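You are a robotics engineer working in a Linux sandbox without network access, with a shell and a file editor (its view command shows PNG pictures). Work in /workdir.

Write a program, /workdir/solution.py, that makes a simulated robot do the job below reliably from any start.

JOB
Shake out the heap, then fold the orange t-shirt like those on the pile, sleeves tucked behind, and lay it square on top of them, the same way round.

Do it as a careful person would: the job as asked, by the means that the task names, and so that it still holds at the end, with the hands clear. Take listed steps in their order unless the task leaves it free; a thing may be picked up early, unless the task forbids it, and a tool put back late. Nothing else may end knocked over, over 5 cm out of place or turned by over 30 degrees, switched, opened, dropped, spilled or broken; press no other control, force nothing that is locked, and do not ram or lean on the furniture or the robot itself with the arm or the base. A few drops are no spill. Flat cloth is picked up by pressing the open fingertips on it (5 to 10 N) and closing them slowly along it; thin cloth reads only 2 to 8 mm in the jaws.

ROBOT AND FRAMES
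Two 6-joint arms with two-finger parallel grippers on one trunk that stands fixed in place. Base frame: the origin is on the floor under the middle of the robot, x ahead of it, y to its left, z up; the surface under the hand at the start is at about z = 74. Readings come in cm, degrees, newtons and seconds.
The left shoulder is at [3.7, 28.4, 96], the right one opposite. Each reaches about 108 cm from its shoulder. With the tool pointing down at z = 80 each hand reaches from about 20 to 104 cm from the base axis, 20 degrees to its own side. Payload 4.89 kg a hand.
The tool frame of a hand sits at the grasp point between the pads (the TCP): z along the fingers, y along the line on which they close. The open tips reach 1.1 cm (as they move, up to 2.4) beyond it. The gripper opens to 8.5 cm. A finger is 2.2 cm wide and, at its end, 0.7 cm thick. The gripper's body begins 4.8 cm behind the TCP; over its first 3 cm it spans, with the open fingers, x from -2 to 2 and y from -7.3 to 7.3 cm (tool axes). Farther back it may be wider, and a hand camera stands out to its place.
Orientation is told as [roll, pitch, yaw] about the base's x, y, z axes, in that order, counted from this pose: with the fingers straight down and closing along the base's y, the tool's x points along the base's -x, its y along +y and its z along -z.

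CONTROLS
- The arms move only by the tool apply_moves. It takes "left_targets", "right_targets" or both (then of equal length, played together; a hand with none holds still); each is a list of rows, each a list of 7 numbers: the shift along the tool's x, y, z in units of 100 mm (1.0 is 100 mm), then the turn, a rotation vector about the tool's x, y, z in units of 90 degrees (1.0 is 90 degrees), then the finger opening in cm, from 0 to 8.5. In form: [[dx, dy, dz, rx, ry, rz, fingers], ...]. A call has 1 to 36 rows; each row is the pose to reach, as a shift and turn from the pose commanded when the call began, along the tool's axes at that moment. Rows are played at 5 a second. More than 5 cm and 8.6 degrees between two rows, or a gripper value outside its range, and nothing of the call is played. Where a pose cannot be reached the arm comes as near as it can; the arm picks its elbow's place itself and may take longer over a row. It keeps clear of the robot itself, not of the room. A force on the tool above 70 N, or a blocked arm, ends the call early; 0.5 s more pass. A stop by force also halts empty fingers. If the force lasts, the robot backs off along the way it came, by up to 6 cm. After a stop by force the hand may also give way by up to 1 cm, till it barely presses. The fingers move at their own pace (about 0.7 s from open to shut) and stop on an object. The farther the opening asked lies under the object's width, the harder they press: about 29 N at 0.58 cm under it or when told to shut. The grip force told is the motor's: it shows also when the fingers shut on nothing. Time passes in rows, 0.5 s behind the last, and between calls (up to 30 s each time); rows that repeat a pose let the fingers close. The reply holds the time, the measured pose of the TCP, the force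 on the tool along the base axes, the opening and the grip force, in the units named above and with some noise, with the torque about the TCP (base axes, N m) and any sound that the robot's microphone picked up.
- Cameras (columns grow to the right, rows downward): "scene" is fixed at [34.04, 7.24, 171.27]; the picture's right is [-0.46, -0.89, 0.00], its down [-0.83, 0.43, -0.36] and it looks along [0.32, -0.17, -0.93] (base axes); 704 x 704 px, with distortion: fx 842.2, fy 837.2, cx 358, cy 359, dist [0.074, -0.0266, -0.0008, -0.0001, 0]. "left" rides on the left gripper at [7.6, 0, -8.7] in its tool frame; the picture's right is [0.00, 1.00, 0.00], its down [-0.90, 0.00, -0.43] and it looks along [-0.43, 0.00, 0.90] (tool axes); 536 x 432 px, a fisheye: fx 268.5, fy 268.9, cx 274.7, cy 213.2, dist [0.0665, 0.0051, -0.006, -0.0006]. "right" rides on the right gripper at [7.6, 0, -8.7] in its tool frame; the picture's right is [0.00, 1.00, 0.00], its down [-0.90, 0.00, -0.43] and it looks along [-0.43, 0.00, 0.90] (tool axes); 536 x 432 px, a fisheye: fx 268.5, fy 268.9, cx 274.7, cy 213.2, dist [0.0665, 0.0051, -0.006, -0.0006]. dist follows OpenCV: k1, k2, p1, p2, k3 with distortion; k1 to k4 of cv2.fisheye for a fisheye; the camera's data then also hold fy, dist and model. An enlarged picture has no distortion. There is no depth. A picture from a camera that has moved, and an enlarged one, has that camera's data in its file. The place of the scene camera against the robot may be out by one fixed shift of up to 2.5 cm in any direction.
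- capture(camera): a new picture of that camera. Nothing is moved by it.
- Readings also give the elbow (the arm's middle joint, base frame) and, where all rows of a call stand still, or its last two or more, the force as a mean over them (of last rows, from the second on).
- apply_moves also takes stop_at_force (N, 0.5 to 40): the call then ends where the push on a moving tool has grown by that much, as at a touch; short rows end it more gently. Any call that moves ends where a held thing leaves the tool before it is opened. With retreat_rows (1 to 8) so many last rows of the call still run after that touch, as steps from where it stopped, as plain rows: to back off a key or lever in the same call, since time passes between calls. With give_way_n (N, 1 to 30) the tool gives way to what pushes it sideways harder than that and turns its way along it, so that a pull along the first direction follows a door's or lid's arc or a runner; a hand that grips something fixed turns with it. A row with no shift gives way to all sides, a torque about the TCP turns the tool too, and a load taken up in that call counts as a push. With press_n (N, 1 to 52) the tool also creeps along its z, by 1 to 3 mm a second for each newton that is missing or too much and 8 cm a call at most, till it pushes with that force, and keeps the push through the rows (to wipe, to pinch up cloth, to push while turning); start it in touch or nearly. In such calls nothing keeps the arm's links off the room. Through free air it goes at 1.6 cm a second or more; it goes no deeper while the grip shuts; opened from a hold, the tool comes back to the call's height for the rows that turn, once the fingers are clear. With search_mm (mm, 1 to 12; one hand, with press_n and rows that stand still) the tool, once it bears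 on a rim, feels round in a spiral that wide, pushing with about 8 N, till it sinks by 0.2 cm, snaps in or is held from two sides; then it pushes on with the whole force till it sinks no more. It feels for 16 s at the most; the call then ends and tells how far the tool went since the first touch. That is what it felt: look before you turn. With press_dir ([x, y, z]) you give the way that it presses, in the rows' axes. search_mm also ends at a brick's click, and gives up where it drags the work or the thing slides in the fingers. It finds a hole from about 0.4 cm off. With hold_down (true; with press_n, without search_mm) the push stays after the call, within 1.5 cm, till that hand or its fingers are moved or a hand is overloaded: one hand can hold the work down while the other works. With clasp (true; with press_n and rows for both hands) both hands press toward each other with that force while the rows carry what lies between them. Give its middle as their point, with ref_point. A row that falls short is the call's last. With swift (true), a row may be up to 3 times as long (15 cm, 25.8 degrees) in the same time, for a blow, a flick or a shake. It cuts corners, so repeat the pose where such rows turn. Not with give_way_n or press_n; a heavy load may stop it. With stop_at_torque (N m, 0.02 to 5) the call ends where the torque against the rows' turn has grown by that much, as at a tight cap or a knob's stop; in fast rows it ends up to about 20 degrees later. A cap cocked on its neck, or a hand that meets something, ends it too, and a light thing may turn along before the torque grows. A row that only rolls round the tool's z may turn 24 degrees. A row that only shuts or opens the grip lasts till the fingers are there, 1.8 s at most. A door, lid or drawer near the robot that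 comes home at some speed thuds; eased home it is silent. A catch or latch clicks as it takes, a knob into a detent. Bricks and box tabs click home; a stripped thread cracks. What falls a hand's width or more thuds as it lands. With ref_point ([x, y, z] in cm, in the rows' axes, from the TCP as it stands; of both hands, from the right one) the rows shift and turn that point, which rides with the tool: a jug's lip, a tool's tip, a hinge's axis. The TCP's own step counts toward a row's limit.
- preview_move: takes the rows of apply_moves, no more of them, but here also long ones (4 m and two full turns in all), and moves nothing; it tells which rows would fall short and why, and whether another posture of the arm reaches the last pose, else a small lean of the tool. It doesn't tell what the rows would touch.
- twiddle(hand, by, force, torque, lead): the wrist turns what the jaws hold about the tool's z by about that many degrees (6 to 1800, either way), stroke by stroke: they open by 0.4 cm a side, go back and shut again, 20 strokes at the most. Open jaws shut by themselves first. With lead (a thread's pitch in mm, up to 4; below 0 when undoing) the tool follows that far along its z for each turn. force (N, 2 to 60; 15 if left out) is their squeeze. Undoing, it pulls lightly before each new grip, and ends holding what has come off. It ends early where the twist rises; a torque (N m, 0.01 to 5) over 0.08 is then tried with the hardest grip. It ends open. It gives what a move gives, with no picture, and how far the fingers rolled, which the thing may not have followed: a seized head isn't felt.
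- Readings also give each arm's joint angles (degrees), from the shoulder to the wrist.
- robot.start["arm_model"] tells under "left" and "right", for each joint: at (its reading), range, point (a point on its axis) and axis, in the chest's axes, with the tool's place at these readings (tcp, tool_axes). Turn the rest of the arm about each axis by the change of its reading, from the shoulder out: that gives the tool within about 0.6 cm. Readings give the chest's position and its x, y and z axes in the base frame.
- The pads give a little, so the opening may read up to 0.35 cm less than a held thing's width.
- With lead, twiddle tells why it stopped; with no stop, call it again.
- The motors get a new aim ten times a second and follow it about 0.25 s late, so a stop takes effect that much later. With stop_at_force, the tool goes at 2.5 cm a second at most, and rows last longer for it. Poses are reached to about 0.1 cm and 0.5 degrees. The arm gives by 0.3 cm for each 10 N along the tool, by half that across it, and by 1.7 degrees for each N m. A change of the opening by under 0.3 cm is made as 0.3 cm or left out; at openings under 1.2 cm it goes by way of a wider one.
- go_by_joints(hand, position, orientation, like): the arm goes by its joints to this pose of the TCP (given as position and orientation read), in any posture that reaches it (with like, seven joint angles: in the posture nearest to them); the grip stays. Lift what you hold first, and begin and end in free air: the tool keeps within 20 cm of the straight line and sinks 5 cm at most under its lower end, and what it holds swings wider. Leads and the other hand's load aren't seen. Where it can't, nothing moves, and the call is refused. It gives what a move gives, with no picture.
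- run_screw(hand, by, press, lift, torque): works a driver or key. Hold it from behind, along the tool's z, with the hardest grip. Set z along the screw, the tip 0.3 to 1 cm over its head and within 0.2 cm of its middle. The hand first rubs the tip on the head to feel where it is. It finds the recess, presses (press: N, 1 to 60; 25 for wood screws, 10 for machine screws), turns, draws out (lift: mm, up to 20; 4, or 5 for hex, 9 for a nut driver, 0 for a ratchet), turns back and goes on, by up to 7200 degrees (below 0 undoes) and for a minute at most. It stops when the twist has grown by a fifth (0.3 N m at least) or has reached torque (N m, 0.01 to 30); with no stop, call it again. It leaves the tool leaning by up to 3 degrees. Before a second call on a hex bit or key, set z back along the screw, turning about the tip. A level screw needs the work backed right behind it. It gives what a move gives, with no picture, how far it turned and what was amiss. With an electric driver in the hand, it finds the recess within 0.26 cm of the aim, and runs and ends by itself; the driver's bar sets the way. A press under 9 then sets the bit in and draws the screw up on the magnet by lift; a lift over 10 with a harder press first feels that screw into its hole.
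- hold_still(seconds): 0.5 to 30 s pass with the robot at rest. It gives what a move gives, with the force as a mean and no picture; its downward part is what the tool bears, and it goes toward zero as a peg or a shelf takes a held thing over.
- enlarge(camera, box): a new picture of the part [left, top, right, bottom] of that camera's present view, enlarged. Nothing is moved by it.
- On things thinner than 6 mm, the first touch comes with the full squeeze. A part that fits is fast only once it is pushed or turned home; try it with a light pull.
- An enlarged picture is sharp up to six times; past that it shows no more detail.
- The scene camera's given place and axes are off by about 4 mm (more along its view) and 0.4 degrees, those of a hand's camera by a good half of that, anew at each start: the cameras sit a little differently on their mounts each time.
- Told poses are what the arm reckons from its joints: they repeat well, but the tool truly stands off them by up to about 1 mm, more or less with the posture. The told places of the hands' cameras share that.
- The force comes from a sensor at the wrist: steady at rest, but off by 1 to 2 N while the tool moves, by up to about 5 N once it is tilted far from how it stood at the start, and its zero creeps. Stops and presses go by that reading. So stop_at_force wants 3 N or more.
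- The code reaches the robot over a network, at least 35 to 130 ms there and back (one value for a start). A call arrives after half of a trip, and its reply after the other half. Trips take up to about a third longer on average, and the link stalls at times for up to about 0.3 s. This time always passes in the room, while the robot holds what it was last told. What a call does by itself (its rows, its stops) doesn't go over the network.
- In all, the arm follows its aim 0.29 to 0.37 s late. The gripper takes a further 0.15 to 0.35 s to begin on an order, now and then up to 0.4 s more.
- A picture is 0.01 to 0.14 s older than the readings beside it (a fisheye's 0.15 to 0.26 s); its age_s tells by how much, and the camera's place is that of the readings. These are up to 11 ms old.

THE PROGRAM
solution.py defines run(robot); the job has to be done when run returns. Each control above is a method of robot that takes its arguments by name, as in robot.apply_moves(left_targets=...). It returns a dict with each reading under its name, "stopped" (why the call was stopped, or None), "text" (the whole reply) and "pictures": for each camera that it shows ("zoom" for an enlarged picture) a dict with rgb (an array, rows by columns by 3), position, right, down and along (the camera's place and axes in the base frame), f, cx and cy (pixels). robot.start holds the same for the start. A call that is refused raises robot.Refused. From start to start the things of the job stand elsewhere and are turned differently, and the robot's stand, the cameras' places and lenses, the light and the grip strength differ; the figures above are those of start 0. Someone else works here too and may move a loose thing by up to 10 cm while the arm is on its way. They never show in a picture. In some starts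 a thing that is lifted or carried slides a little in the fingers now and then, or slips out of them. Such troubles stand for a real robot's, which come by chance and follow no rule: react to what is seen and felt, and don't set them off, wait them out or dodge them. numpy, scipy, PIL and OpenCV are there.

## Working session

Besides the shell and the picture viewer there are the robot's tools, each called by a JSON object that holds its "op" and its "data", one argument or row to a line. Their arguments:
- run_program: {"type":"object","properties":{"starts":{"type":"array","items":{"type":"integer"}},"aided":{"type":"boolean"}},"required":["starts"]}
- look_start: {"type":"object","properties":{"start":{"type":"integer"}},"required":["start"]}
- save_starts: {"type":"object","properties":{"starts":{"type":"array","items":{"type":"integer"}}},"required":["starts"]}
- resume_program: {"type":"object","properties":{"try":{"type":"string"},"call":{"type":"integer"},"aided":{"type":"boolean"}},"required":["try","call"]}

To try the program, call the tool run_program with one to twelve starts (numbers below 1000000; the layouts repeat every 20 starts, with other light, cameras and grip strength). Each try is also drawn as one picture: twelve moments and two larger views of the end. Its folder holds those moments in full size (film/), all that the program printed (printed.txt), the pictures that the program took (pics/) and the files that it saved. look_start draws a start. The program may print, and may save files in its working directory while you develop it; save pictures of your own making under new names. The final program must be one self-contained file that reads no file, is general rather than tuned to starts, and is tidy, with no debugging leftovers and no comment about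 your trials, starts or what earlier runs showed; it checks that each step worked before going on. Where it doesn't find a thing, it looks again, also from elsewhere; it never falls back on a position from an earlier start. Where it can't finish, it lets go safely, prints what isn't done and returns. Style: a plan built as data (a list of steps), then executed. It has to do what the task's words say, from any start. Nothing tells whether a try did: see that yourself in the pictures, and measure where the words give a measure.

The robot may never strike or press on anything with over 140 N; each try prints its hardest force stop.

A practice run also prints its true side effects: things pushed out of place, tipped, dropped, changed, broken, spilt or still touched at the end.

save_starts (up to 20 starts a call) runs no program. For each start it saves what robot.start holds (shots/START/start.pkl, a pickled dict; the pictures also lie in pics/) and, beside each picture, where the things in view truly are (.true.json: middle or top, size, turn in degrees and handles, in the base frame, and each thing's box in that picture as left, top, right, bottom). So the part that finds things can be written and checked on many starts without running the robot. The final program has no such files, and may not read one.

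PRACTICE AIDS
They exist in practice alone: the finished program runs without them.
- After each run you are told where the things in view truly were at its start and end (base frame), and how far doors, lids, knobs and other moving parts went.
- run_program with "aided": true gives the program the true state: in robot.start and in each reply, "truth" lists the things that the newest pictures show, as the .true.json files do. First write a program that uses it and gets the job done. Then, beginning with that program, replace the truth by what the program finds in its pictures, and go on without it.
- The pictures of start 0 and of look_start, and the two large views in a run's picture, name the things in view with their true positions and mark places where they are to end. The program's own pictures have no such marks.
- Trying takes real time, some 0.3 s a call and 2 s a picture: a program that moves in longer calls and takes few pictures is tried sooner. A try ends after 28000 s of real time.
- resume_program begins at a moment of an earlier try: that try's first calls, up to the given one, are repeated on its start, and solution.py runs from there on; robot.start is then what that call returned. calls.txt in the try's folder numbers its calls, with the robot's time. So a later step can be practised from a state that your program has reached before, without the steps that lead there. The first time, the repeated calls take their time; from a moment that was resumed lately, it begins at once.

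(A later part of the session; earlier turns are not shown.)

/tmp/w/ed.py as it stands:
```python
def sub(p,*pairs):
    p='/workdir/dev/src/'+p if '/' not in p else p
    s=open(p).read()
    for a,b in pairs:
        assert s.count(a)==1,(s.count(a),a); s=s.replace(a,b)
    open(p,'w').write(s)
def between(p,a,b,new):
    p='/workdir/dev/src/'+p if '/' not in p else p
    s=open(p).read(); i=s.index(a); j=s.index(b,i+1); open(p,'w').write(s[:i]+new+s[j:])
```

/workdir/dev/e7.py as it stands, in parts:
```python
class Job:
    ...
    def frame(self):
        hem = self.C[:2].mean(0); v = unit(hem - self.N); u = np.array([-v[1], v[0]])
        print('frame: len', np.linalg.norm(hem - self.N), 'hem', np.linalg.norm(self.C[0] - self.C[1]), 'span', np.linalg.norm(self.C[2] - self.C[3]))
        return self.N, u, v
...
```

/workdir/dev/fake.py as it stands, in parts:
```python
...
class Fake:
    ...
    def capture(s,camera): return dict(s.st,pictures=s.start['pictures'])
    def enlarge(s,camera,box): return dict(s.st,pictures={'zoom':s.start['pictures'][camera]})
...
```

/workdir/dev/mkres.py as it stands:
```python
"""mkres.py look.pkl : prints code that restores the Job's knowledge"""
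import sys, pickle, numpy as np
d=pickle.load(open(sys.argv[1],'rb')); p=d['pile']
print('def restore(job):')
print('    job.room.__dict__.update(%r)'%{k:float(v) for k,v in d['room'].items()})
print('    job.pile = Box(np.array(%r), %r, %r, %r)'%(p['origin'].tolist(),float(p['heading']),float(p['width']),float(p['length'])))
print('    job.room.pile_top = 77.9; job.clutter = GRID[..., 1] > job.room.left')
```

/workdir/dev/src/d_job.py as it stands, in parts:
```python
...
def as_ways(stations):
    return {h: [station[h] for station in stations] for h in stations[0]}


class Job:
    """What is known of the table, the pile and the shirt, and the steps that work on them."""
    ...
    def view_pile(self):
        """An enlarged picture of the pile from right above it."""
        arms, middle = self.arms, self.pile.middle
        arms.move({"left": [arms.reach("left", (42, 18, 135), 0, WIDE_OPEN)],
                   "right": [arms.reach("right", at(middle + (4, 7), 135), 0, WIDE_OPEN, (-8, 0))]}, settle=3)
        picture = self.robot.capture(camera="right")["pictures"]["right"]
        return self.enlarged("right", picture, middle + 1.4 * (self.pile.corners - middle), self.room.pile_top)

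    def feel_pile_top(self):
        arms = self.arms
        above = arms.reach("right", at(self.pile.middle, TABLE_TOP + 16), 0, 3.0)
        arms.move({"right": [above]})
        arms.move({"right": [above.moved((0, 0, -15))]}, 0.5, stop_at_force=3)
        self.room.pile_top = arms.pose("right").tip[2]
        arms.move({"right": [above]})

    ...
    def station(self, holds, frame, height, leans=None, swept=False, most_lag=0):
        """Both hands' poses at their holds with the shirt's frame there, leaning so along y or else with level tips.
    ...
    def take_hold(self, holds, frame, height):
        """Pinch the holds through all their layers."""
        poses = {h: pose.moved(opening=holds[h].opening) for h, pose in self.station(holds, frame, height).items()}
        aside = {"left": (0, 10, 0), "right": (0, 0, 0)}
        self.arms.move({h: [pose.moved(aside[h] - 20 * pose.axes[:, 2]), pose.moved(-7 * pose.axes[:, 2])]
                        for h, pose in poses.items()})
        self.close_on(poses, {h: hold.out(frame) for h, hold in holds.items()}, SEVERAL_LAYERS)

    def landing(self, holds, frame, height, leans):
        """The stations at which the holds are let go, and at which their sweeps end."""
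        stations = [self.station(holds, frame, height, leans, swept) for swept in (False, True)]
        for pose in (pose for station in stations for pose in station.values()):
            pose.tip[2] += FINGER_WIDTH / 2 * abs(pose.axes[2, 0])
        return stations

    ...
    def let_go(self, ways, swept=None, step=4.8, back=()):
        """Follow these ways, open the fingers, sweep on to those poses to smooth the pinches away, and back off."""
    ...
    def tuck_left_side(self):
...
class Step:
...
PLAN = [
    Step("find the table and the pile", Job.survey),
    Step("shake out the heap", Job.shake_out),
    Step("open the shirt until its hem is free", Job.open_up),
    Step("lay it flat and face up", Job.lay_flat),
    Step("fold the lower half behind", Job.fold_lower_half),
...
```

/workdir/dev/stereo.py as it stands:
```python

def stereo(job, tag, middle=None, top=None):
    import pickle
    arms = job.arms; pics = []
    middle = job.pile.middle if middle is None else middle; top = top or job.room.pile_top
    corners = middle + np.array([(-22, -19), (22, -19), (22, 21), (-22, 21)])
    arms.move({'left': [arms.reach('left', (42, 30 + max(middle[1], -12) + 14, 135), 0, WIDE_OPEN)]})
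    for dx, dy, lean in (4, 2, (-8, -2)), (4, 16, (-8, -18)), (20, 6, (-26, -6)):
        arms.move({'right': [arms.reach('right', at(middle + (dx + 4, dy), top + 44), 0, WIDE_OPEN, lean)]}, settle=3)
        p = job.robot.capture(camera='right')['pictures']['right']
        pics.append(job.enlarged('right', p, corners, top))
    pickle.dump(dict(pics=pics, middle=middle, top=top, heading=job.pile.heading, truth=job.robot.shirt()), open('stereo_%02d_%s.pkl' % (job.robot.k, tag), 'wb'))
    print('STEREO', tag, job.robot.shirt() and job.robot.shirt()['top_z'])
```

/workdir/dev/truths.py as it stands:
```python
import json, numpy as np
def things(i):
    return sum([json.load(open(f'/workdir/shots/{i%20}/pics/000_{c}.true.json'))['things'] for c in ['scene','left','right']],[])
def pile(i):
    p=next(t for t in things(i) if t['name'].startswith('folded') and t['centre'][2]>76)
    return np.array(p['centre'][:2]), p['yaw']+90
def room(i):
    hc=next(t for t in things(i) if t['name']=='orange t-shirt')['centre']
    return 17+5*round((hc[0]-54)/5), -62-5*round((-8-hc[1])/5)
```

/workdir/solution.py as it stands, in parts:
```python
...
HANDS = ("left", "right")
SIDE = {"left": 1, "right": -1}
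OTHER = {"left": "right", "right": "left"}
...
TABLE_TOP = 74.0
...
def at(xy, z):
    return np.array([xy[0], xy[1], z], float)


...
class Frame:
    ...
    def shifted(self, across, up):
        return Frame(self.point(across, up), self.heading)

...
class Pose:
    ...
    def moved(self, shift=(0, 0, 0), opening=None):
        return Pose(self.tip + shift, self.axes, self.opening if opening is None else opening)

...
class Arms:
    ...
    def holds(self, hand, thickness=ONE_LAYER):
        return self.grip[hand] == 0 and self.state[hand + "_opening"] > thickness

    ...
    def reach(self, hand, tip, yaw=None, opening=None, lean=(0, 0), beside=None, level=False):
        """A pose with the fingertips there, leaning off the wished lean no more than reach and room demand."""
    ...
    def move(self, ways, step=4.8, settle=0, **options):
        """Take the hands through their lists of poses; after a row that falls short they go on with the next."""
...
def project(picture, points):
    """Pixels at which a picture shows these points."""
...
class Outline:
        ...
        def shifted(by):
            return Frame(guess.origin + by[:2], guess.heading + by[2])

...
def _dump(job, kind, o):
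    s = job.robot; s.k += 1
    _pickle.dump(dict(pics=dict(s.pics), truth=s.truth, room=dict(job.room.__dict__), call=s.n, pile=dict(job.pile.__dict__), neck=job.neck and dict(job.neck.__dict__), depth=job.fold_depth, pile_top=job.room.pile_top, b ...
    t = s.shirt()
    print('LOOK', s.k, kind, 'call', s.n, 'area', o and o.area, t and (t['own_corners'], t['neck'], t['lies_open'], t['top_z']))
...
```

View /tmp/w/a.png

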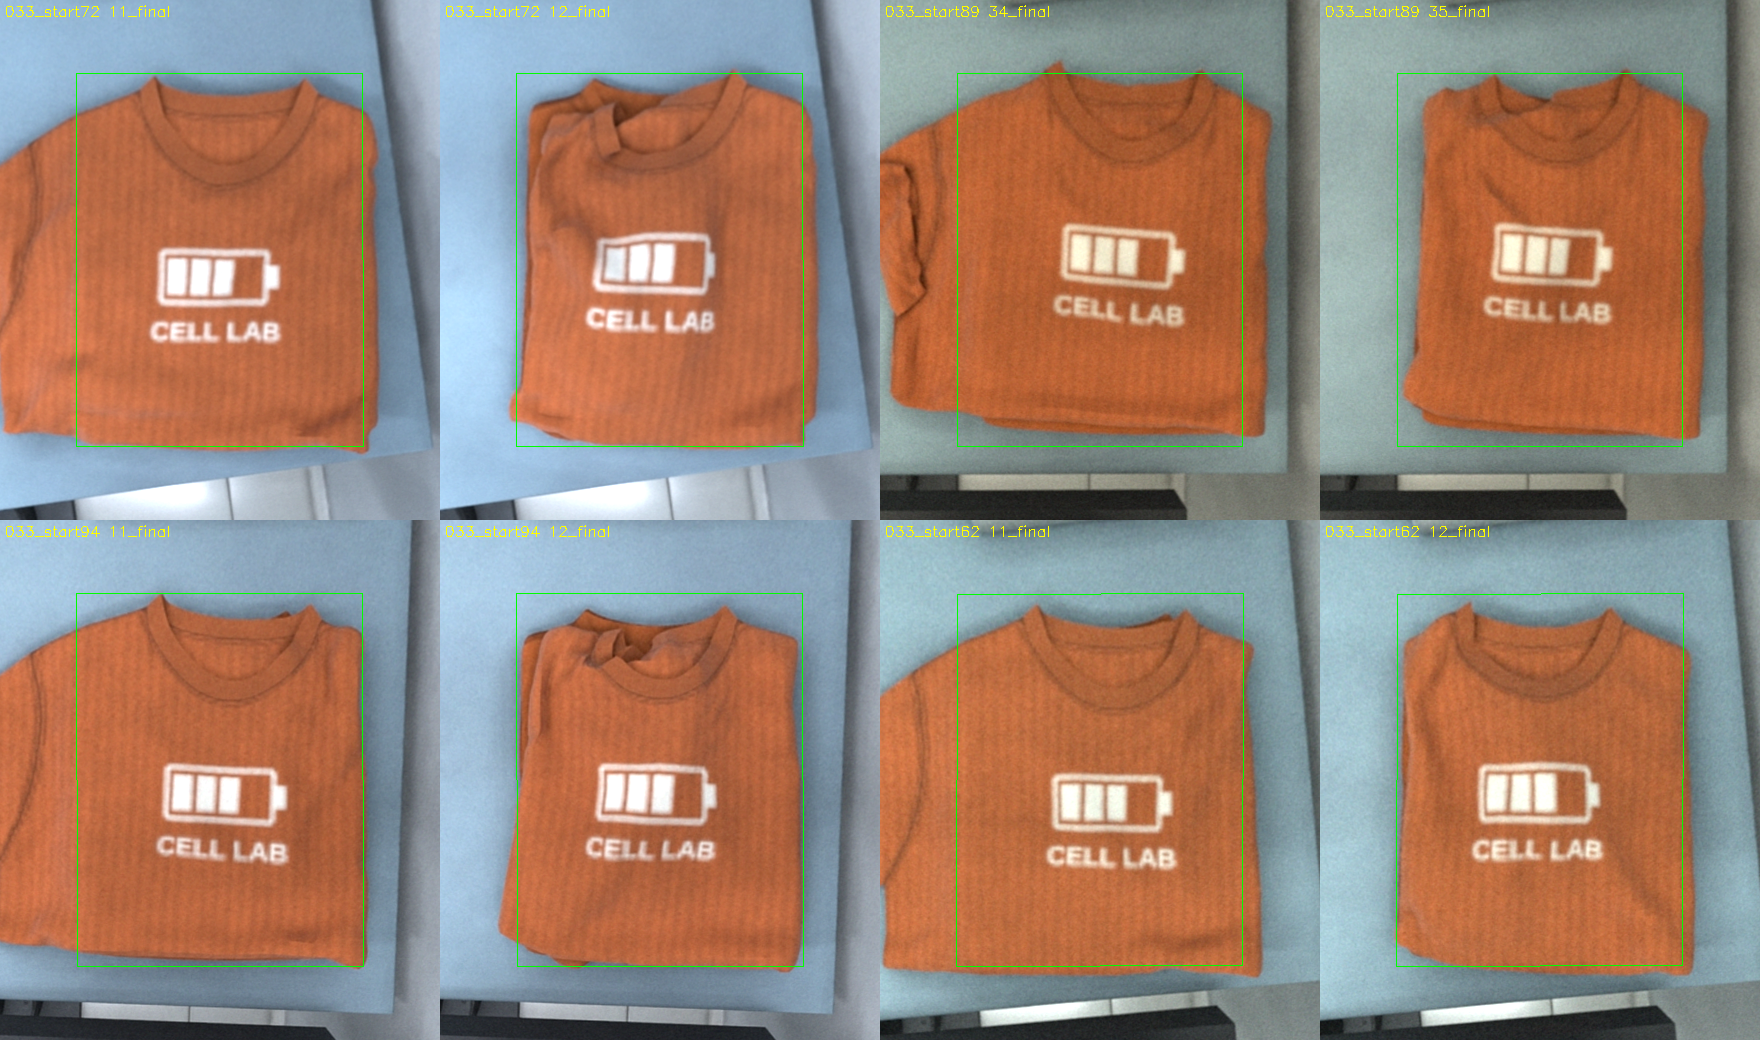

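```bash
cd /workdir; for s in 73 62 94 72; do grep -h "stop_at_force" runs/033_start$s/printed.txt | head -1 | cut -c1-420; done; for s in 94 72 62 90; do echo == $s; grep -E "^PILE" runs/033_start$s/printed.txt | tail -1 | cut -c1-300; awk '/STEP tuck the left/{p=1} p&&!/^ *$/{print}' runs/033_start$s/printed.txt | head -8 | cut -c1-260; done
```

```text
   #5 rows 31 t 12.6 +6.1 real 6 R [41.4, -43.0, 80.0] [0, 0, 0] o3.00 F[-1.3, -0.7, 3.2] {'stop_at_force': 3} stopped in row 28 (right hand): the force on the tool passed its limit at 70 N (the readin
   #5 rows 31 t 12.5 +6.1 real 6 R [40.0, -44.0, 80.2] [0, 0, 0] o2.99 F[-0.3, 0.1, 0.1] {'stop_at_force': 3} stopped in row 27 (right hand): the force on the tool changed by as much as was asked; the
   #5 rows 30 t 12.9 +6.2 real 7 R [41.2, -41.7, 80.0] [0, 0, 0] o3.00 F[-1.0, -0.3, 4.3] {'stop_at_force': 3} stopped in row 28 (right hand): the force on the tool changed by as much as was asked; the
   #5 rows 31 t 13.0 +6.0 real 6 R [44.8, -51.6, 80.2] [0, 0, 0] o3.05 F[-0.2, 0.0, 0.2] {'stop_at_force': 3} stopped in row 27 (right hand): the force on the tool changed by as much as was asked; the
== 94
PILE [ 41.5  -41.78] Box(origin=array([ 23.47788118, -41.94344538]), heading=np.float64(0.5240104251966164), width=np.float64(27.922363219901374), length=np.float64(36.04398215434061)) Room(near=np.float64(18.25), far=np.float64(97.5), wall=np.float64(-57.90404310513717), right=np.float64(-25.653204
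STEP tuck the left side and sleeve behind and lay the shirt down call 130 t 304.7
   #131 rows 17 t 309.4 +4.7 real 3 L [26.6, -30.3, 87.5] [2, -8, -105] o4.08 F[0.0, -0.2, 1.0] R [49.0, -32.1, 87.2] [0, 0, 0] o6.84 F[0.4, 0.2, 0.2]  
   #132 rows 4 t 310.9 +1.5 real 7 L [24.6, -30.8, 80.8] [2, -8, -105] o4.08 F[0.1, 0.4, 0.8] R [49.0, -28.8, 80.1] [0, 0, 1] o6.84 F[0.2, -0.1, 0.8]  
   #133 rows 8 t 314.0 +3.1 real 54 L [26.4, -31.4, 80.7] [2, -8, -104] o0.29 F[-2.3, 1.2, 6.7] R [49.1, -32.3, 80.7] [0, 0, 1] o0.40 F[-0.6, -0.5, 7.9] {'press_n': 7} 
   #134 rows 1 t 315.0 +1.0 real 13 L [26.5, -31.4, 83.4] [2, -8, -104] o0.29 F[0.8, -0.3, 0.1]  
   #135 rows 6 t 316.9 +1.9 real 28 L [23.9, -30.7, 80.5] [2, -8, -105] o5.64 F[0.5, -0.3, 1.0]  
   #136 rows 8 t 319.3 +2.4 real 39 L [26.4, -31.5, 80.7] [2, -8, -105] o0.40 F[-4.5, 2.9, 11.0] {'press_n': 10} 
   #137 rows 11 t 323.9 +4.6 real 58 L [27.8, -48.9, 100.2] [9, -31, -107] o0.36 F[0.3, -0.3, 0.1] R [50.2, -49.7, 100.6] [-24, 0, 0] o0.40 F[0.5, 0.1, -0.8]  
== 72
PILE [ 45.25 -51.74] Box(origin=array([ 27.47482431, -48.72201626]), heading=np.float64(-9.650696415979334), width=np.float64(28.115681292917124), length=np.float64(36.05747550263652)) Room(near=np.float64(22.25), far=np.float64(102.75), wall=np.float64(-70.62562683141009), right=np.float64(-32.8631
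STEP tuck the left side and sleeve behind and lay the shirt down call 130 t 304.5
   #131 rows 19 t 310.2 +5.7 real 6 L [32.2, -37.6, 87.8] [0, -9, -115] o4.03 F[-0.2, 0.6, -0.1] R [54.6, -43.5, 87.4] [0, 0, -10] o6.83 F[-0.2, 0.4, 0.5]  
   #132 rows 4 t 311.7 +1.5 real 8 L [29.6, -37.7, 80.8] [0, -9, -115] o4.03 F[0.0, 0.8, 0.0] R [55.1, -40.2, 80.4] [0, 0, -10] o6.83 F[0.0, -0.1, 1.3]  
   #133 rows 8 t 314.0 +2.3 real 37 L [31.4, -38.6, 80.7] [0, -9, -115] o0.03 F[-2.4, 2.8, 6.5] R [54.6, -43.6, 80.8] [0, 0, -9] o0.48 F[-0.7, 3.5, 6.0] {'press_n': 7} 
   #134 rows 1 t 314.9 +0.9 real 17 L [31.4, -38.6, 83.4] [0, -9, -115] o0.00 F[0.4, 0.5, -1.1]  
   #135 rows 6 t 316.8 +1.9 real 25 L [29.0, -37.4, 80.7] [0, -9, -115] o5.60 F[0.2, 0.5, 0.1]  
   #136 rows 8 t 319.0 +2.2 real 32 L [31.1, -38.7, 80.7] [-1, -9, -114] o0.28 F[-7.7, 6.2, 11.6] {'press_n': 10} 
   #137 rows 11 t 323.4 +4.4 real 44 L [29.8, -55.7, 100.3] [12, -40, -119] o0.25 F[0.3, 1.1, -1.1] R [52.4, -61.6, 101.0] [-8, -1, -10] o0.45 F[0.2, 0.1, -0.7]  
== 62
PILE [ 40.21 -44.  ] Box(origin=array([ 22.33645519, -42.04937351]), heading=np.float64(-6.2429332628080365), width=np.float64(27.883381689643315), length=np.float64(35.953464188753955)) Room(near=np.float64(17.75), far=np.float64(97.5), wall=np.float64(-61.81811994923288), right=np.float64(-26.1903
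STEP tuck the left side and sleeve behind and lay the shirt down call 130 t 305.7
   #131 rows 18 t 310.4 +4.7 real 4 L [25.8, -31.1, 87.8] [-1, -9, -111] o4.11 F[0.4, -0.2, 0.9] R [48.5, -35.6, 87.3] [0, 0, -6] o6.81 F[-0.2, 0.3, 0.7]  
   #132 rows 4 t 311.9 +1.5 real 6 L [23.6, -31.4, 80.9] [-1, -9, -111] o4.11 F[0.1, 0.2, 1.0] R [48.7, -32.4, 80.3] [0, 0, -6] o6.81 F[-0.6, 0.3, 0.9]  
   #133 rows 8 t 315.7 +3.8 real 68 L [25.2, -32.1, 80.8] [-1, -9, -111] o0.08 F[-2.4, 2.3, 8.2] R [48.5, -35.7, 80.7] [0, 0, -6] o0.44 F[-1.1, 2.2, 8.8] {'press_n': 7} 
   #134 rows 1 t 316.5 +0.8 real 16 L [25.3, -32.1, 83.5] [-1, -9, -111] o0.08 F[0.1, -0.7, -0.6]  
   #135 rows 6 t 318.4 +1.9 real 34 L [22.7, -31.1, 80.7] [-1, -9, -111] o5.64 F[0.3, -0.2, 1.2]  
   #136 rows 8 t 320.6 +2.2 real 41 L [25.2, -32.2, 80.8] [-1, -9, -111] o0.31 F[-3.3, 3.8, 10.4] {'press_n': 10} 
   #137 rows 11 t 325.9 +5.3 real 75 L [24.7, -49.3, 100.2] [4, -42, -113] o0.16 F[-0.7, -0.3, 1.1] R [47.4, -53.4, 100.8] [-16, -2, -6] o0.44 F[-0.1, 0.7, -0.8]  
== 90
PILE [ 44.11 -41.15] Box(origin=array([ 26.32055324, -41.6661062 ]), heading=np.float64(1.6507388094920241), width=np.float64(27.941159510831486), length=np.float64(35.594320370509124)) Room(near=np.float64(18.25), far=np.float64(98.0), wall=np.float64(-57.63088811610191), right=np.float64(-24.67596
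STEP tuck the left side and sleeve behind and lay the shirt down call 130 t 308.7
   #131 rows 16 t 313.2 +4.5 real 3 L [29.0, -32.2, 87.6] [0, 0, 2] o5.51 F[0.8, 0.4, 0.8] R [52.2, -32.1, 87.3] [0, 0, 2] o6.81 F[0.7, -0.4, 0.0]  
   #132 rows 4 t 314.8 +1.6 real 7 L [29.0, -29.4, 80.6] [0, 0, 2] o5.51 F[0.5, -0.1, 1.5] R [52.3, -28.7, 80.4] [0, 0, 2] o6.81 F[0.2, -0.2, 0.1]  
   #133 rows 8 t 317.2 +2.4 real 45 L [29.2, -32.2, 80.8] [0, 0, 2] o0.65 F[0.0, 2.8, 7.7] R [52.4, -32.1, 80.7] [0, 0, 2] o0.73 F[-0.7, 2.8, 10.0] {'press_n': 7} 
   #134 rows 11 t 321.7 +4.5 real 69 L [30.8, -49.2, 100.5] [-36, 2, 1] o0.31 F[0.5, 0.8, -0.8] R [53.9, -49.7, 100.7] [-24, 1, 2] o0.68 F[1.3, 0.5, -1.0]  
   #135 rows 10 t 326.1 +4.4 real 67 L [28.9, -29.3, 82.1] [-20, 0, 2] o0.31 F[1.4, -1.2, 1.2] R [52.2, -30.0, 82.3] [-1, 0, 2] o0.68 F[-0.6, -1.6, 0.6]  
   #136 rows 7 t 328.3 +2.2 real 25 L [28.8, -22.6, 92.7] [-20, 1, 2] o4.32 F[0.4, 0.3, -0.1] R [52.0, -26.2, 93.4] [0, 0, 2] o4.29 F[0.2, -0.3, -0.1]  
STEP see that it lies square on the pile call 136 t 328.3
```

```bash
cd /workdir; cat dev/xlib.py; cat dev/bx.sh; grep -h "stop_at_force" runs/0[23]*_start*/printed.txt | grep -E "#[3-9] " | grep -oE "R \[[^]]*\] .*" | cut -c1-170 | head -40
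```

```text
STRICT = False
def configure(robot): pass
def final(job):
    job.view_pile(); _dump(job, 'final', None)
def both(arms, tips, yaws, leans=None, openings={}):
    leans = leans or dict.fromkeys(HANDS, (0, 0))
    right = arms.reach('right', tips['right'], yaws['right'], openings.get('right'), leans['right'])
    return {'left': arms.reach('left', tips['left'], yaws['left'], openings.get('left'), leans['left'], right), 'right': right}
def ways(st): return {h: [s[h] for s in st] for h in HANDS}
def station(job, frame, holds, across, z, up=0, leans=None, slack=0, opened=False):
    mid = (holds['left'][1] + holds['right'][1]) / 2
    return both(job.arms, {h: at(frame.point(holds[h][0] + across, holds[h][1] + up + slack * np.sign(mid - holds[h][1])), z) for h in HANDS}, {h: frame.heading + holds[h][2] for h in HANDS}, leans, {h: holds[h][3] for h in HANDS} if opened else {})
def pinch2(job, frame, holds, z):
    st = [station(job, frame, holds, 0, z + dz, opened=True) for dz in (25, 7, 0)]
    job.arms.move(ways(st[:2])); job.close_on(st[-1])
def release(job, ends, sweeps, opening=4.0):
    job.arms.move({h: [e.moved(at(s * np.array(sweeps[h]), rise), opening) for s, rise in [(0, -0.2), (0.06, -0.4), (0.12, -0.4), (1, -0.4), (1, 3), (0.5, 11)]] for h, e in ends.items()}, 4)
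cd /workdir; cat dev/src/[a-d]_*.py > dev/main.py
( cat dev/main.py dev/stereo.py; [ -n "$2" ] && python3 dev/mkres.py $2; cat dev/$1.py dev/hooks2.py ) > solution.py; python3 -m py_compile solution.py
R [53.2, -51.0, 80.3] [0, 0, 0] o3.00 F[-0.3, 0.2, -0.3] {'stop_at_force': 3} stopped in row 27 (right hand): the force on the tool changed by as much as was asked; the
R [53.2, -51.1, 80.2] [0, 0, 0] o3.00 F[-0.3, 0.2, -0.3] {'stop_at_force': 3} stopped in row 27 (right hand): the force on the tool changed by as much as was asked; the
R [49.8, -45.4, 80.3] [0, 0, 0] o3.05 F[0.3, 0.3, -0.2] {'stop_at_force': 3} stopped in row 27 (right hand): the force on the tool changed by as much as was asked; the
R [40.9, -44.1, 80.2] [0, 0, 0] o3.05 F[1.3, 0.5, 1.2] {'stop_at_force': 3} stopped in row 27 (right hand): the force on the tool changed by as much as was asked; the
R [57.4, -40.4, 80.3] [-4, 0, 0] o3.00 F[0.3, 0.9, 1.0] {'stop_at_force': 3} stopped in row 27 (right hand): the force on the tool changed by as much as was asked; the
R [50.4, -54.1, 80.2] [0, 0, 0] o3.00 F[0.3, 0.1, 1.0] {'stop_at_force': 3} stopped in row 26 (right hand): the force on the tool changed by as much as was asked; the
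R [47.4, -44.6, 80.0] [0, 0, 0] o2.96 F[-0.4, 1.1, 4.1] {'stop_at_force': 3} stopped in row 29 (right hand): the force on the tool changed by as much as was asked; the
R [41.2, -49.2, 80.2] [0, 0, 0] o2.96 F[0.0, 0.1, -0.2] {'stop_at_force': 3} stopped in row 27 (right hand): the force on the tool changed by as much as was asked; the
R [40.4, -46.6, 80.0] [0, 0, 0] o3.04 F[-1.7, 0.3, 2.8] {'stop_at_force': 3} stopped in row 29 (right hand): the force on the tool changed by as much as was asked; the
R [45.5, -51.9, 80.1] [0, 0, 0] o3.04 F[0.3, -0.3, 2.8] {'stop_at_force': 3} stopped in row 28 (right hand): the force on the tool changed by as much as was asked; the
R [40.4, -42.8, 80.0] [0, 0, 0] o3.00 F[-2.8, -0.5, 5.6] {'stop_at_force': 3} stopped in row 28 (right hand): the force on the tool changed by as much as was asked; the
R [41.6, -41.6, 80.2] [0, 0, 0] o2.99 F[-0.4, -0.5, -0.3] {'stop_at_force': 3} stopped in row 26 (right hand): the force on the tool changed by as much as was asked; the
R [43.5, -58.5, 80.1] [0, 0, 0] o3.04 F[0.6, -0.2, 0.2] {'stop_at_force': 3} stopped in row 27 (right hand): the force on the tool changed by as much as was asked; the
R [43.8, -59.1, 80.2] [0, 0, 0] o3.04 F[0.1, 0.7, 0.0] {'stop_at_force': 3} stopped in row 26 (right hand): the force on the tool changed by as much as was asked; the
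R [50.2, -54.4, 80.2] [0, 0, 0] o3.05 F[-0.2, 0.2, 0.2] {'stop_at_force': 3} stopped in row 27 (right hand): the force on the tool changed by as much as was asked; the
R [40.4, -46.4, 80.2] [0, 0, 0] o3.00 F[0.3, 0.2, 1.2] {'stop_at_force': 3} stopped in row 27 (right hand): the force on the tool changed by as much as was asked; the
R [44.1, -58.0, 80.0] [0, 0, 0] o3.00 F[0.9, -0.3, 4.0] {'stop_at_force': 3} stopped in row 28 (right hand): the force on the tool changed by as much as was asked; the
R [43.6, -59.2, 80.2] [0, 0, 0] o3.00 F[-0.4, 0.1, 0.5] {'stop_at_force': 3} stopped in row 27 (right hand): the force on the tool changed by as much as was asked; the
R [46.0, -46.2, 80.2] [0, 0, 0] o3.05 F[-0.3, 0.2, 0.6] {'stop_at_force': 3} stopped in row 28 (right hand): the force on the tool changed by as much as was asked; the
R [47.6, -44.4, 80.2] [0, 0, 0] o3.00 F[-0.1, 0.3, 0.9] {'stop_at_force': 3} stopped in row 27 (right hand): the force on the tool changed by as much as was asked; the
R [44.9, -44.6, 80.0] [0, 0, 0] o3.04 F[-0.5, 0.8, 2.9] {'stop_at_force': 3} stopped in row 29 (right hand): the force on the tool changed by as much as was asked; the
R [41.2, -49.0, 80.2] [0, 0, 0] o3.00 F[0.5, -0.5, 0.2] {'stop_at_force': 3} stopped in row 27 (right hand): the force on the tool changed by as much as was asked; the
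R [41.4, -43.7, 80.1] [0, 0, 0] o3.05 F[-0.5, -0.1, 2.0] {'stop_at_force': 3} stopped in row 28 (right hand): the force on the tool changed by as much as was asked; the
R [43.6, -40.1, 80.4] [-4, 0, 0] o3.00 F[0.0, -0.3, -0.3] {'stop_at_force': 3} stopped in row 27 (right hand): the force on the tool changed by as much as was asked; the
R [43.9, -44.4, 80.1] [0, 0, 0] o3.01 F[-0.6, 0.1, 2.0] {'stop_at_force': 3} stopped in row 27 (right hand): the force on the tool changed by as much as was asked; the
R [41.9, -41.5, 80.3] [0, 0, 0] o2.95 F[-0.8, -0.4, -0.2] {'stop_at_force': 3} stopped in row 27 (right hand): the force on the tool changed by as much as was asked; the
R [48.8, -45.5, 80.2] [0, 0, 0] o3.04 F[0.0, -0.1, -0.1] {'stop_at_force': 3} stopped in row 27 (right hand): the force on the tool changed by as much as was asked; the
R [51.7, -53.8, 80.1] [0, 0, 0] o2.99 F[0.3, 0.1, 1.9] {'stop_at_force': 3} stopped in row 27 (right hand): the force on the tool changed by as much as was asked; the
R [44.1, -57.8, 80.0] [0, 0, 0] o3.05 F[-1.0, 0.4, 2.7] {'stop_at_force': 3} stopped in row 28 (right hand): the force on the tool changed by as much as was asked; the
R [43.0, -59.1, 80.2] [0, 0, 0] o3.04 F[0.1, 0.0, -0.1] {'stop_at_force': 3} stopped in row 26 (right hand): the force on the tool changed by as much as was asked; the
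R [43.5, -59.5, 80.2] [0, 0, 0] o3.00 F[0.2, -0.4, 0.5] {'stop_at_force': 3} stopped in row 27 (right hand): the force on the tool changed by as much as was asked; the
R [40.0, -44.0, 80.2] [0, 0, 0] o2.99 F[-0.3, 0.1, 0.1] {'stop_at_force': 3} stopped in row 27 (right hand): the force on the tool changed by as much as was asked; the
R [56.7, -40.2, 80.4] [-4, 0, 0] o2.96 F[0.3, 0.3, 0.5] {'stop_at_force': 3} stopped in row 26 (right hand): the force on the tool changed by as much as was asked; the
R [44.8, -51.6, 80.2] [0, 0, 0] o3.05 F[-0.2, 0.0, 0.2] {'stop_at_force': 3} stopped in row 27 (right hand): the force on the tool changed by as much as was asked; the
R [41.4, -43.0, 80.0] [0, 0, 0] o3.00 F[-1.3, -0.7, 3.2] {'stop_at_force': 3} stopped in row 28 (right hand): the force on the tool passed its limit at 70 N (the readin
R [52.6, -43.2, 80.2] [0, 0, 0] o3.00 F[-0.2, 0.3, 0.1] {'stop_at_force': 3} stopped in row 27 (right hand): the force on the tool changed by as much as was asked; the
R [52.9, -51.6, 80.1] [0, 0, 0] o3.04 F[0.6, -0.8, 1.8] {'stop_at_force': 3} stopped in row 28 (right hand): the force on the tool changed by as much as was asked; the
R [46.7, -44.7, 80.2] [0, 0, 0] o3.00 F[0.3, -0.1, 0.3] {'stop_at_force': 3} stopped in row 27 (right hand): the force on the tool changed by as much as was asked; the
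R [41.1, -46.5, 80.3] [0, 0, 0] o3.00 F[-0.5, -0.9, -0.2] {'stop_at_force': 3} stopped in row 26 (right hand): the force on the tool changed by as much as was asked; the
R [44.1, -41.1, 80.2] [0, 0, 0] o2.99 F[0.6, -0.3, -0.2] {'stop_at_force': 3} stopped in row 27 (right hand): the force on the tool changed by as much as was asked; the
```

```bash
cd /workdir; cat dev/mkres.py; cat dev/mont.py; cp -r dev/src dev/src_v033; python3 - <<'E'
import sys; sys.path.insert(0,'/tmp/w')
from ed import *
sub('dev/src/d_job.py',
('''        above = arms.reach("right", at(self.pile.middle, TABLE_TOP + 16), 0, 3.0)
        arms.move({"right": [above]})
        arms.move({"right": [above.moved((0, 0, -15))]}, 0.5, stop_at_force=3)
''','''        above = arms.reach("right", at(self.pile.middle, TABLE_TOP + 14), 0, 3.0)
        arms.move({"right": [above]})
        arms.move({"right": [above.moved((0, 0, -13))]}, 0.2, stop_at_force=3)
'''))
E
grep -n "0.2, stop_at" dev/src/d_job.py; sed -n 125,135p runs/033_start94/calls.txt | cut -c1-150
cat > dev/x7.py <<'E'
STRICT = False
def configure(robot): pass
V = dict(up=-8.7, travel=18.5, height=21, film=False, pull=0.0, lift=[(0.3, 0.34), (0.65, 0.67), (1, 1)], lay=[(1, 0.88), (0.65, 0.56), (0.3, 0.25)], step=3.5, rlean=0)
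V.update(VARIANT)
def snap(job, name):
    if not V['film']: return
    r = job.robot
    sc = r.start['pictures'].get('scene') or r.capture(camera='scene')['pictures']['scene']
    r.start['pictures']['scene'] = sc
    pts = np.array([at(c, z) for c in job.pile.corners for z in (76, 100)])
    px = project(sc, pts); box = np.r_[np.maximum(px.min(0) - 10, 0), np.minimum(px.max(0) + 10, 703)].astype(int).tolist()
    try:
        cv2.imwrite('snap_%s_s.png' % name, r.enlarge(camera='scene', box=box)['pictures']['zoom']['rgb'][..., ::-1])
    except Exception as e: print('no scene', e)
    for h in HANDS: cv2.imwrite('snap_%s_%s.png' % (name, h[0]), r.capture(camera=h)['pictures'][h]['rgb'][..., ::-1])
def tuck(self, hand, holds, start, end, surface, travel, height):
    side = SIDE[hand]; travel, height = V['travel'], V['height']
    holds['right'].up = V['up']
    leans = {hand: -20 * side, OTHER[hand]: V['rlean']}
    def stations(frame, shares):
        return [self.station(holds, frame.shifted(-side * inward * travel, inward), surface + 2 + up * (height - 2), leans, most_lag=24) for inward, up in shares]
    self.take_hold(holds, start, surface + 0.8); snap(self, '0')
    holds['right'].up += V['pull']
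    self.arms.move(as_ways(stations(start, V['lift'])), 4, settle=2); snap(self, '1')
    last, swept = self.landing(holds, end, surface + 2, leans)
    down = stations(end, V['lay'])
    if V['film']:
        self.arms.move(as_ways(down[:2]), V['step']); snap(self, '2')
        self.arms.move(as_ways(down[2:]), V['step']); snap(self, '3')
        down = []
    self.let_go(as_ways(down + [last]), swept, V['step'])
def resumed(job):
    restore(job)
    job.fold_depth, job.offset = DEPTH, np.array(OFFSET)
    Job.tuck = tuck
    job.tuck_left_side()
    job.view_pile(); _dump(job, 'final', None)
PLAN[:] = [Step('resume', resumed)]
MOST_SETBACKS = 0
E
cat > /tmp/w/v7.sh <<'E'
cd /workdir
case $1 in
94) P=runs/033_start94/look11_final.pkl; D=34.7; O="[-1.1, -0.3]";;
72) P=runs/033_start72/look11_final.pkl; D=35.9; O="[-0.7, -0.8]";;
67) P=runs/026_start67/look11_final.pkl; D=36.2; O="[-1.5, -0.7]";;
esac
sed "s/VARIANT/$2/; s/DEPTH/$D/; s/OFFSET/$O/" dev/x7.py > dev/x7v.py; sh dev/bx.sh x7v $P
E
sh /tmp/w/v7.sh 94 "film=True"; grep -n "V.update" solution.py
```

```text
"""mkres.py look.pkl : prints code that restores the Job's knowledge"""
import sys, pickle, numpy as np
d=pickle.load(open(sys.argv[1],'rb')); p=d['pile']
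print('def restore(job):')
print('    job.room.__dict__.update(%r)'%{k:float(v) for k,v in d['room'].items()})
print('    job.pile = Box(np.array(%r), %r, %r, %r)'%(p['origin'].tolist(),float(p['heading']),float(p['width']),float(p['length'])))
print('    job.room.pile_top = 77.9; job.clutter = GRID[..., 1] > job.room.left')
import sys,cv2,numpy as np
def mont(files,cols,w,out,labels=None):
    ims=[]
    for i,f in enumerate(files):
        im=cv2.imread(f) if isinstance(f,str) else f
        im=cv2.resize(im,(w,int(im.shape[0]*w/im.shape[1])),interpolation=cv2.INTER_AREA)
        cv2.putText(im,labels[i] if labels else str(i),(4,16),0,0.5,(0,255,255),1)
        ims.append(im)
    h=max(i.shape[0] for i in ims)
    rows=(len(ims)+cols-1)//cols
    M=np.zeros((rows*h,cols*w,3),np.uint8)
    for i,im in enumerate(ims):
        M[i//cols*h:i//cols*h+im.shape[0],i%cols*w:i%cols*w+w]=im
    cv2.imwrite(out,M)
if __name__=='__main__':
    mont(sys.argv[4:],int(sys.argv[1]),int(sys.argv[2]),sys.argv[3],['/'.join(f.split('/')[-3:]) for f in sys.argv[4:]])
86:        arms.move({"right": [above.moved((0, 0, -13))]}, 0.2, stop_at_force=3)
125 291.8 s apply_moves
126 297.2 s apply_moves
127 300.4 s apply_moves
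128 304.7 s apply_moves
129 304.8 s capture
130 305.0 s enlarge
131 309.4 s apply_moves
132 310.9 s apply_moves
133 314.0 s apply_moves
134 315.0 s apply_moves
135 316.9 s apply_moves
1057:V.update(film=True)
```

{"op": "resume_program", "data": {
  "try": "033_start94",
  "call": 130,
  "aided": true
}}

```text
start 94: the program ran to its end; ended at 338 s after 27 calls; force stops 0; side effects: none; picture: runs/034_start94/film.png
truly, at the start (base frame, cm): orange t-shirt middle [53.2, -9.2, 79.4], its own corners (two of the hem, then the upper outer ends) [[45.0, -5.2, 74.2], [47.5, -7.0, 74.2], [44.4, -14.0, 76.6], [45.5, -13.3, 74.1]], the middle of its top edge [56.2, -10.1, 82.7], 10% lying open; folded orange t-shirt middle [41.9, -42.1, 76.9], turned -88.0 degrees; folded orange t-shirt middle [43.6, -41.5, 74.9], turned -91.0 degrees; white shirt tub middle [84.0, -41.6, 78.2], turned -86.0 degrees
truly, at the end (base frame, cm): orange t-shirt middle [40.2, -42.5, 79.4], its own corners (two of the hem, then the upper outer ends) [[51.4, -42.8, 78.4], [53.2, -47.4, 78.1], [42.4, -39.5, 79.3], [47.1, -41.4, 79.6]], the middle of its top edge [58.1, -42.0, 78.1], 28% lying open
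```

```bash
cd /workdir; ls runs/034_start94; python3 dev/mont.py 4 470 /tmp/w/a.png runs/034_start94/snap_?_s.png runs/034_start94/snap_?_r.png runs/034_start94/snap_?_l.png; python3 /tmp/w/fin.py 2 440 /tmp/w/b.png runs/034_start94/look*.pkl; grep '#' runs/034_start94/printed.txt | cut -c1-220
```

```text
calls.txt
film
film.png
look01_final.pkl
pics
printed.txt
snap_0_l.png
snap_0_r.png
snap_0_s.png
snap_1_l.png
snap_1_r.png
snap_1_s.png
snap_2_l.png
snap_2_r.png
snap_2_s.png
snap_3_l.png
snap_3_r.png
snap_3_s.png
solution.py
   #1 rows 17 t 309.2 +4.2 real 3 L [26.6, -30.2, 87.7] [2, -8, -105] o4.08 F[-0.1, 0.1, 0.5] R [49.0, -32.0, 87.4] [0, 0, 0] o6.84 F[0.2, 0.3, 0.1]  
   #2 rows 4 t 310.8 +1.6 real 5 L [24.6, -30.9, 80.9] [2, -8, -105] o4.08 F[0.5, 0.0, 0.6] R [49.1, -28.8, 80.4] [0, 0, 1] o6.84 F[0.6, 0.2, 0.3]  
   #3 rows 8 t 313.9 +3.1 real 24 L [26.5, -31.4, 80.7] [2, -8, -105] o0.29 F[-3.8, 1.8, 8.3] R [49.3, -32.2, 80.7] [0, 0, 0] o0.44 F[-0.7, 0.0, 7.3] {'press_n': 7} 
   #4 rows 1 t 314.9 +1.0 real 7 L [26.6, -31.4, 83.4] [2, -8, -105] o0.29 F[0.9, -0.1, -0.3]  
   #5 rows 6 t 316.8 +1.9 real 13 L [23.8, -30.7, 80.7] [2, -8, -104] o5.64 F[0.6, -0.5, 0.9]  
   #6 rows 8 t 319.1 +2.3 real 18 L [26.5, -31.5, 80.7] [2, -8, -104] o0.40 F[-4.4, 2.3, 11.5] {'press_n': 10} 
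   #11 rows 11 t 324.6 +5.5 real 35 L [27.8, -48.6, 100.4] [10, -35, -108] o0.40 F[0.1, -0.5, 0.5] R [50.2, -49.7, 100.9] [-24, 0, 1] o0.40 F[0.3, 0.2, -1.0]  
   #15 rows 4 t 328.2 +3.6 real 17 L [27.5, -41.4, 92.7] [7, -23, -106] o0.40 F[0.1, -0.3, 1.1] R [49.9, -42.7, 92.9] [-4, -4, 0] o0.40 F[-0.2, -0.2, -0.9]  
   #19 rows 3 t 330.0 +1.8 real 10 L [27.1, -35.0, 87.0] [5, -20, -106] o0.40 F[0.7, -0.7, 1.0] R [49.5, -36.3, 87.1] [0, 0, 1] o0.40 F[0.1, -0.1, 0.1]  
   #23 rows 3 t 331.8 +1.8 real 10 L [26.7, -29.4, 82.5] [5, -19, -105] o0.40 F[0.5, -1.1, 1.2] R [49.2, -30.9, 82.2] [0, 0, 1] o0.40 F[0.2, -0.9, 0.1]  
   #24 rows 7 t 333.9 +2.1 real 12 L [23.9, -26.1, 93.0] [5, -19, -105] o4.28 F[0.5, 0.3, -0.1] R [49.2, -27.0, 93.4] [0, 0, 1] o4.28 F[0.4, 0.5, -1.1]  
   #25 rows 17 t 338.1 +4.2 real 2 L [42.1, 18.0, 136.0] [0, 0, 0] o8.52 F[0.8, -0.1, 0.3] R [45.8, -34.7, 136.0] [0, 8, 0] o8.52 F[0.1, 0.6, -0.6]  
```

View /tmp/w/a.png

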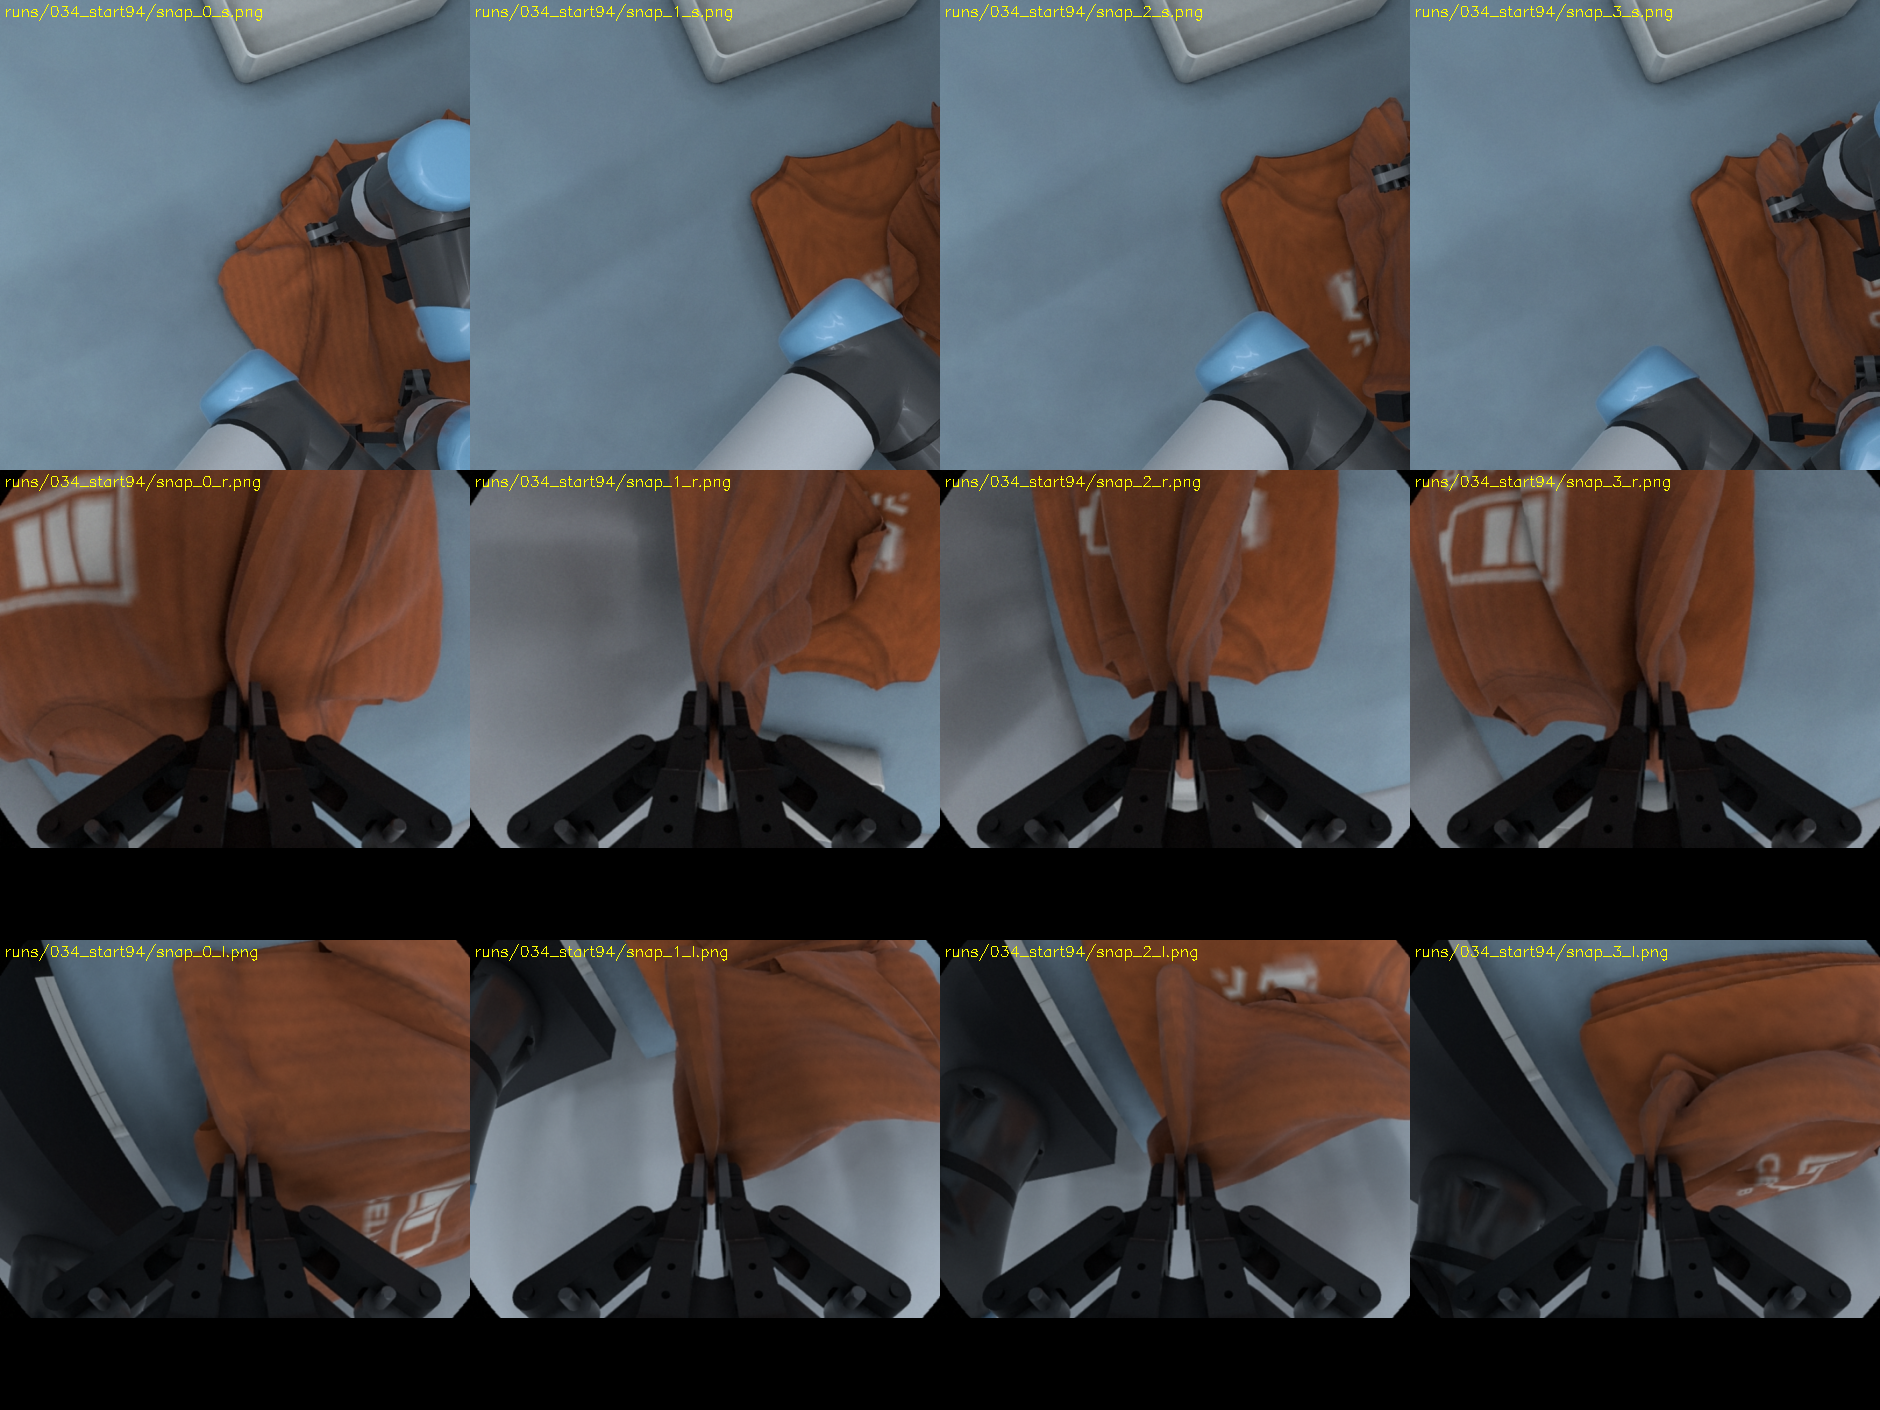

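View /tmp/w/b.png

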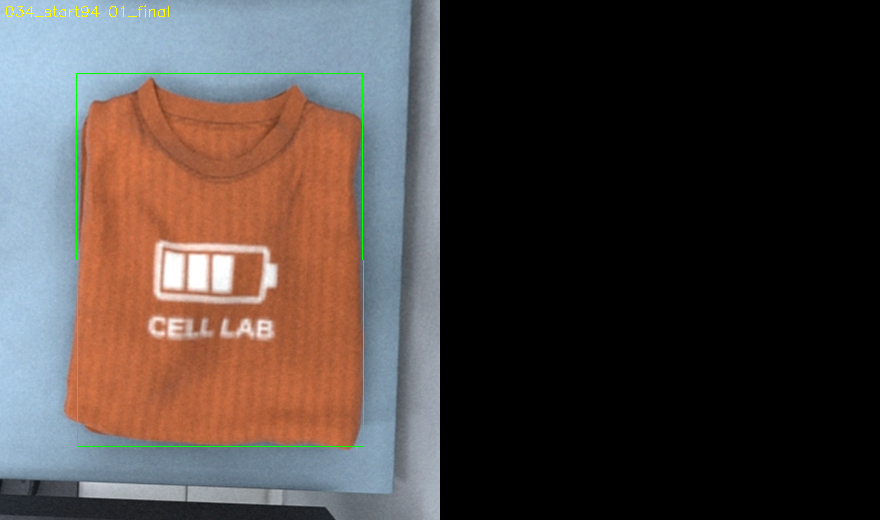

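```bash
cd /workdir; sh /tmp/w/v7.sh 94 "film=False"; grep -n "V.update" solution.py
```

```text
1057:V.update(film=False)
```

{"op": "resume_program", "data": {
  "try": "033_start94",
  "call": 130,
  "aided": true
}}

```text
start 94: the program ran to its end; ended at 336 s after 12 calls; force stops 0; side effects: none; picture: runs/035_start94/film.png
truly, at the start (base frame, cm): orange t-shirt middle [53.2, -9.2, 79.4], its own corners (two of the hem, then the upper outer ends) [[45.0, -5.2, 74.2], [47.5, -7.0, 74.2], [44.4, -14.0, 76.6], [45.5, -13.3, 74.1]], the middle of its top edge [56.2, -10.1, 82.7], 10% lying open; folded orange t-shirt middle [41.9, -42.1, 76.9], turned -88.0 degrees; folded orange t-shirt middle [43.6, -41.5, 74.9], turned -91.0 degrees; white shirt tub middle [84.0, -41.6, 78.2], turned -86.0 degrees
truly, at the end (base frame, cm): orange t-shirt middle [39.1, -43.0, 79.5], its own corners (two of the hem, then the upper outer ends) [[33.4, -30.3, 78.4], [53.1, -47.5, 78.3], [40.5, -41.2, 79.0], [47.6, -40.0, 79.1]], the middle of its top edge [56.6, -43.0, 78.7], 27% lying open
```

```bash
cd /workdir; sh /tmp/w/v7.sh 94 "up=-6.7, step=2"; grep -n "V.update" solution.py
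```

```text
1057:V.update(up=-6.7, step=2)
```

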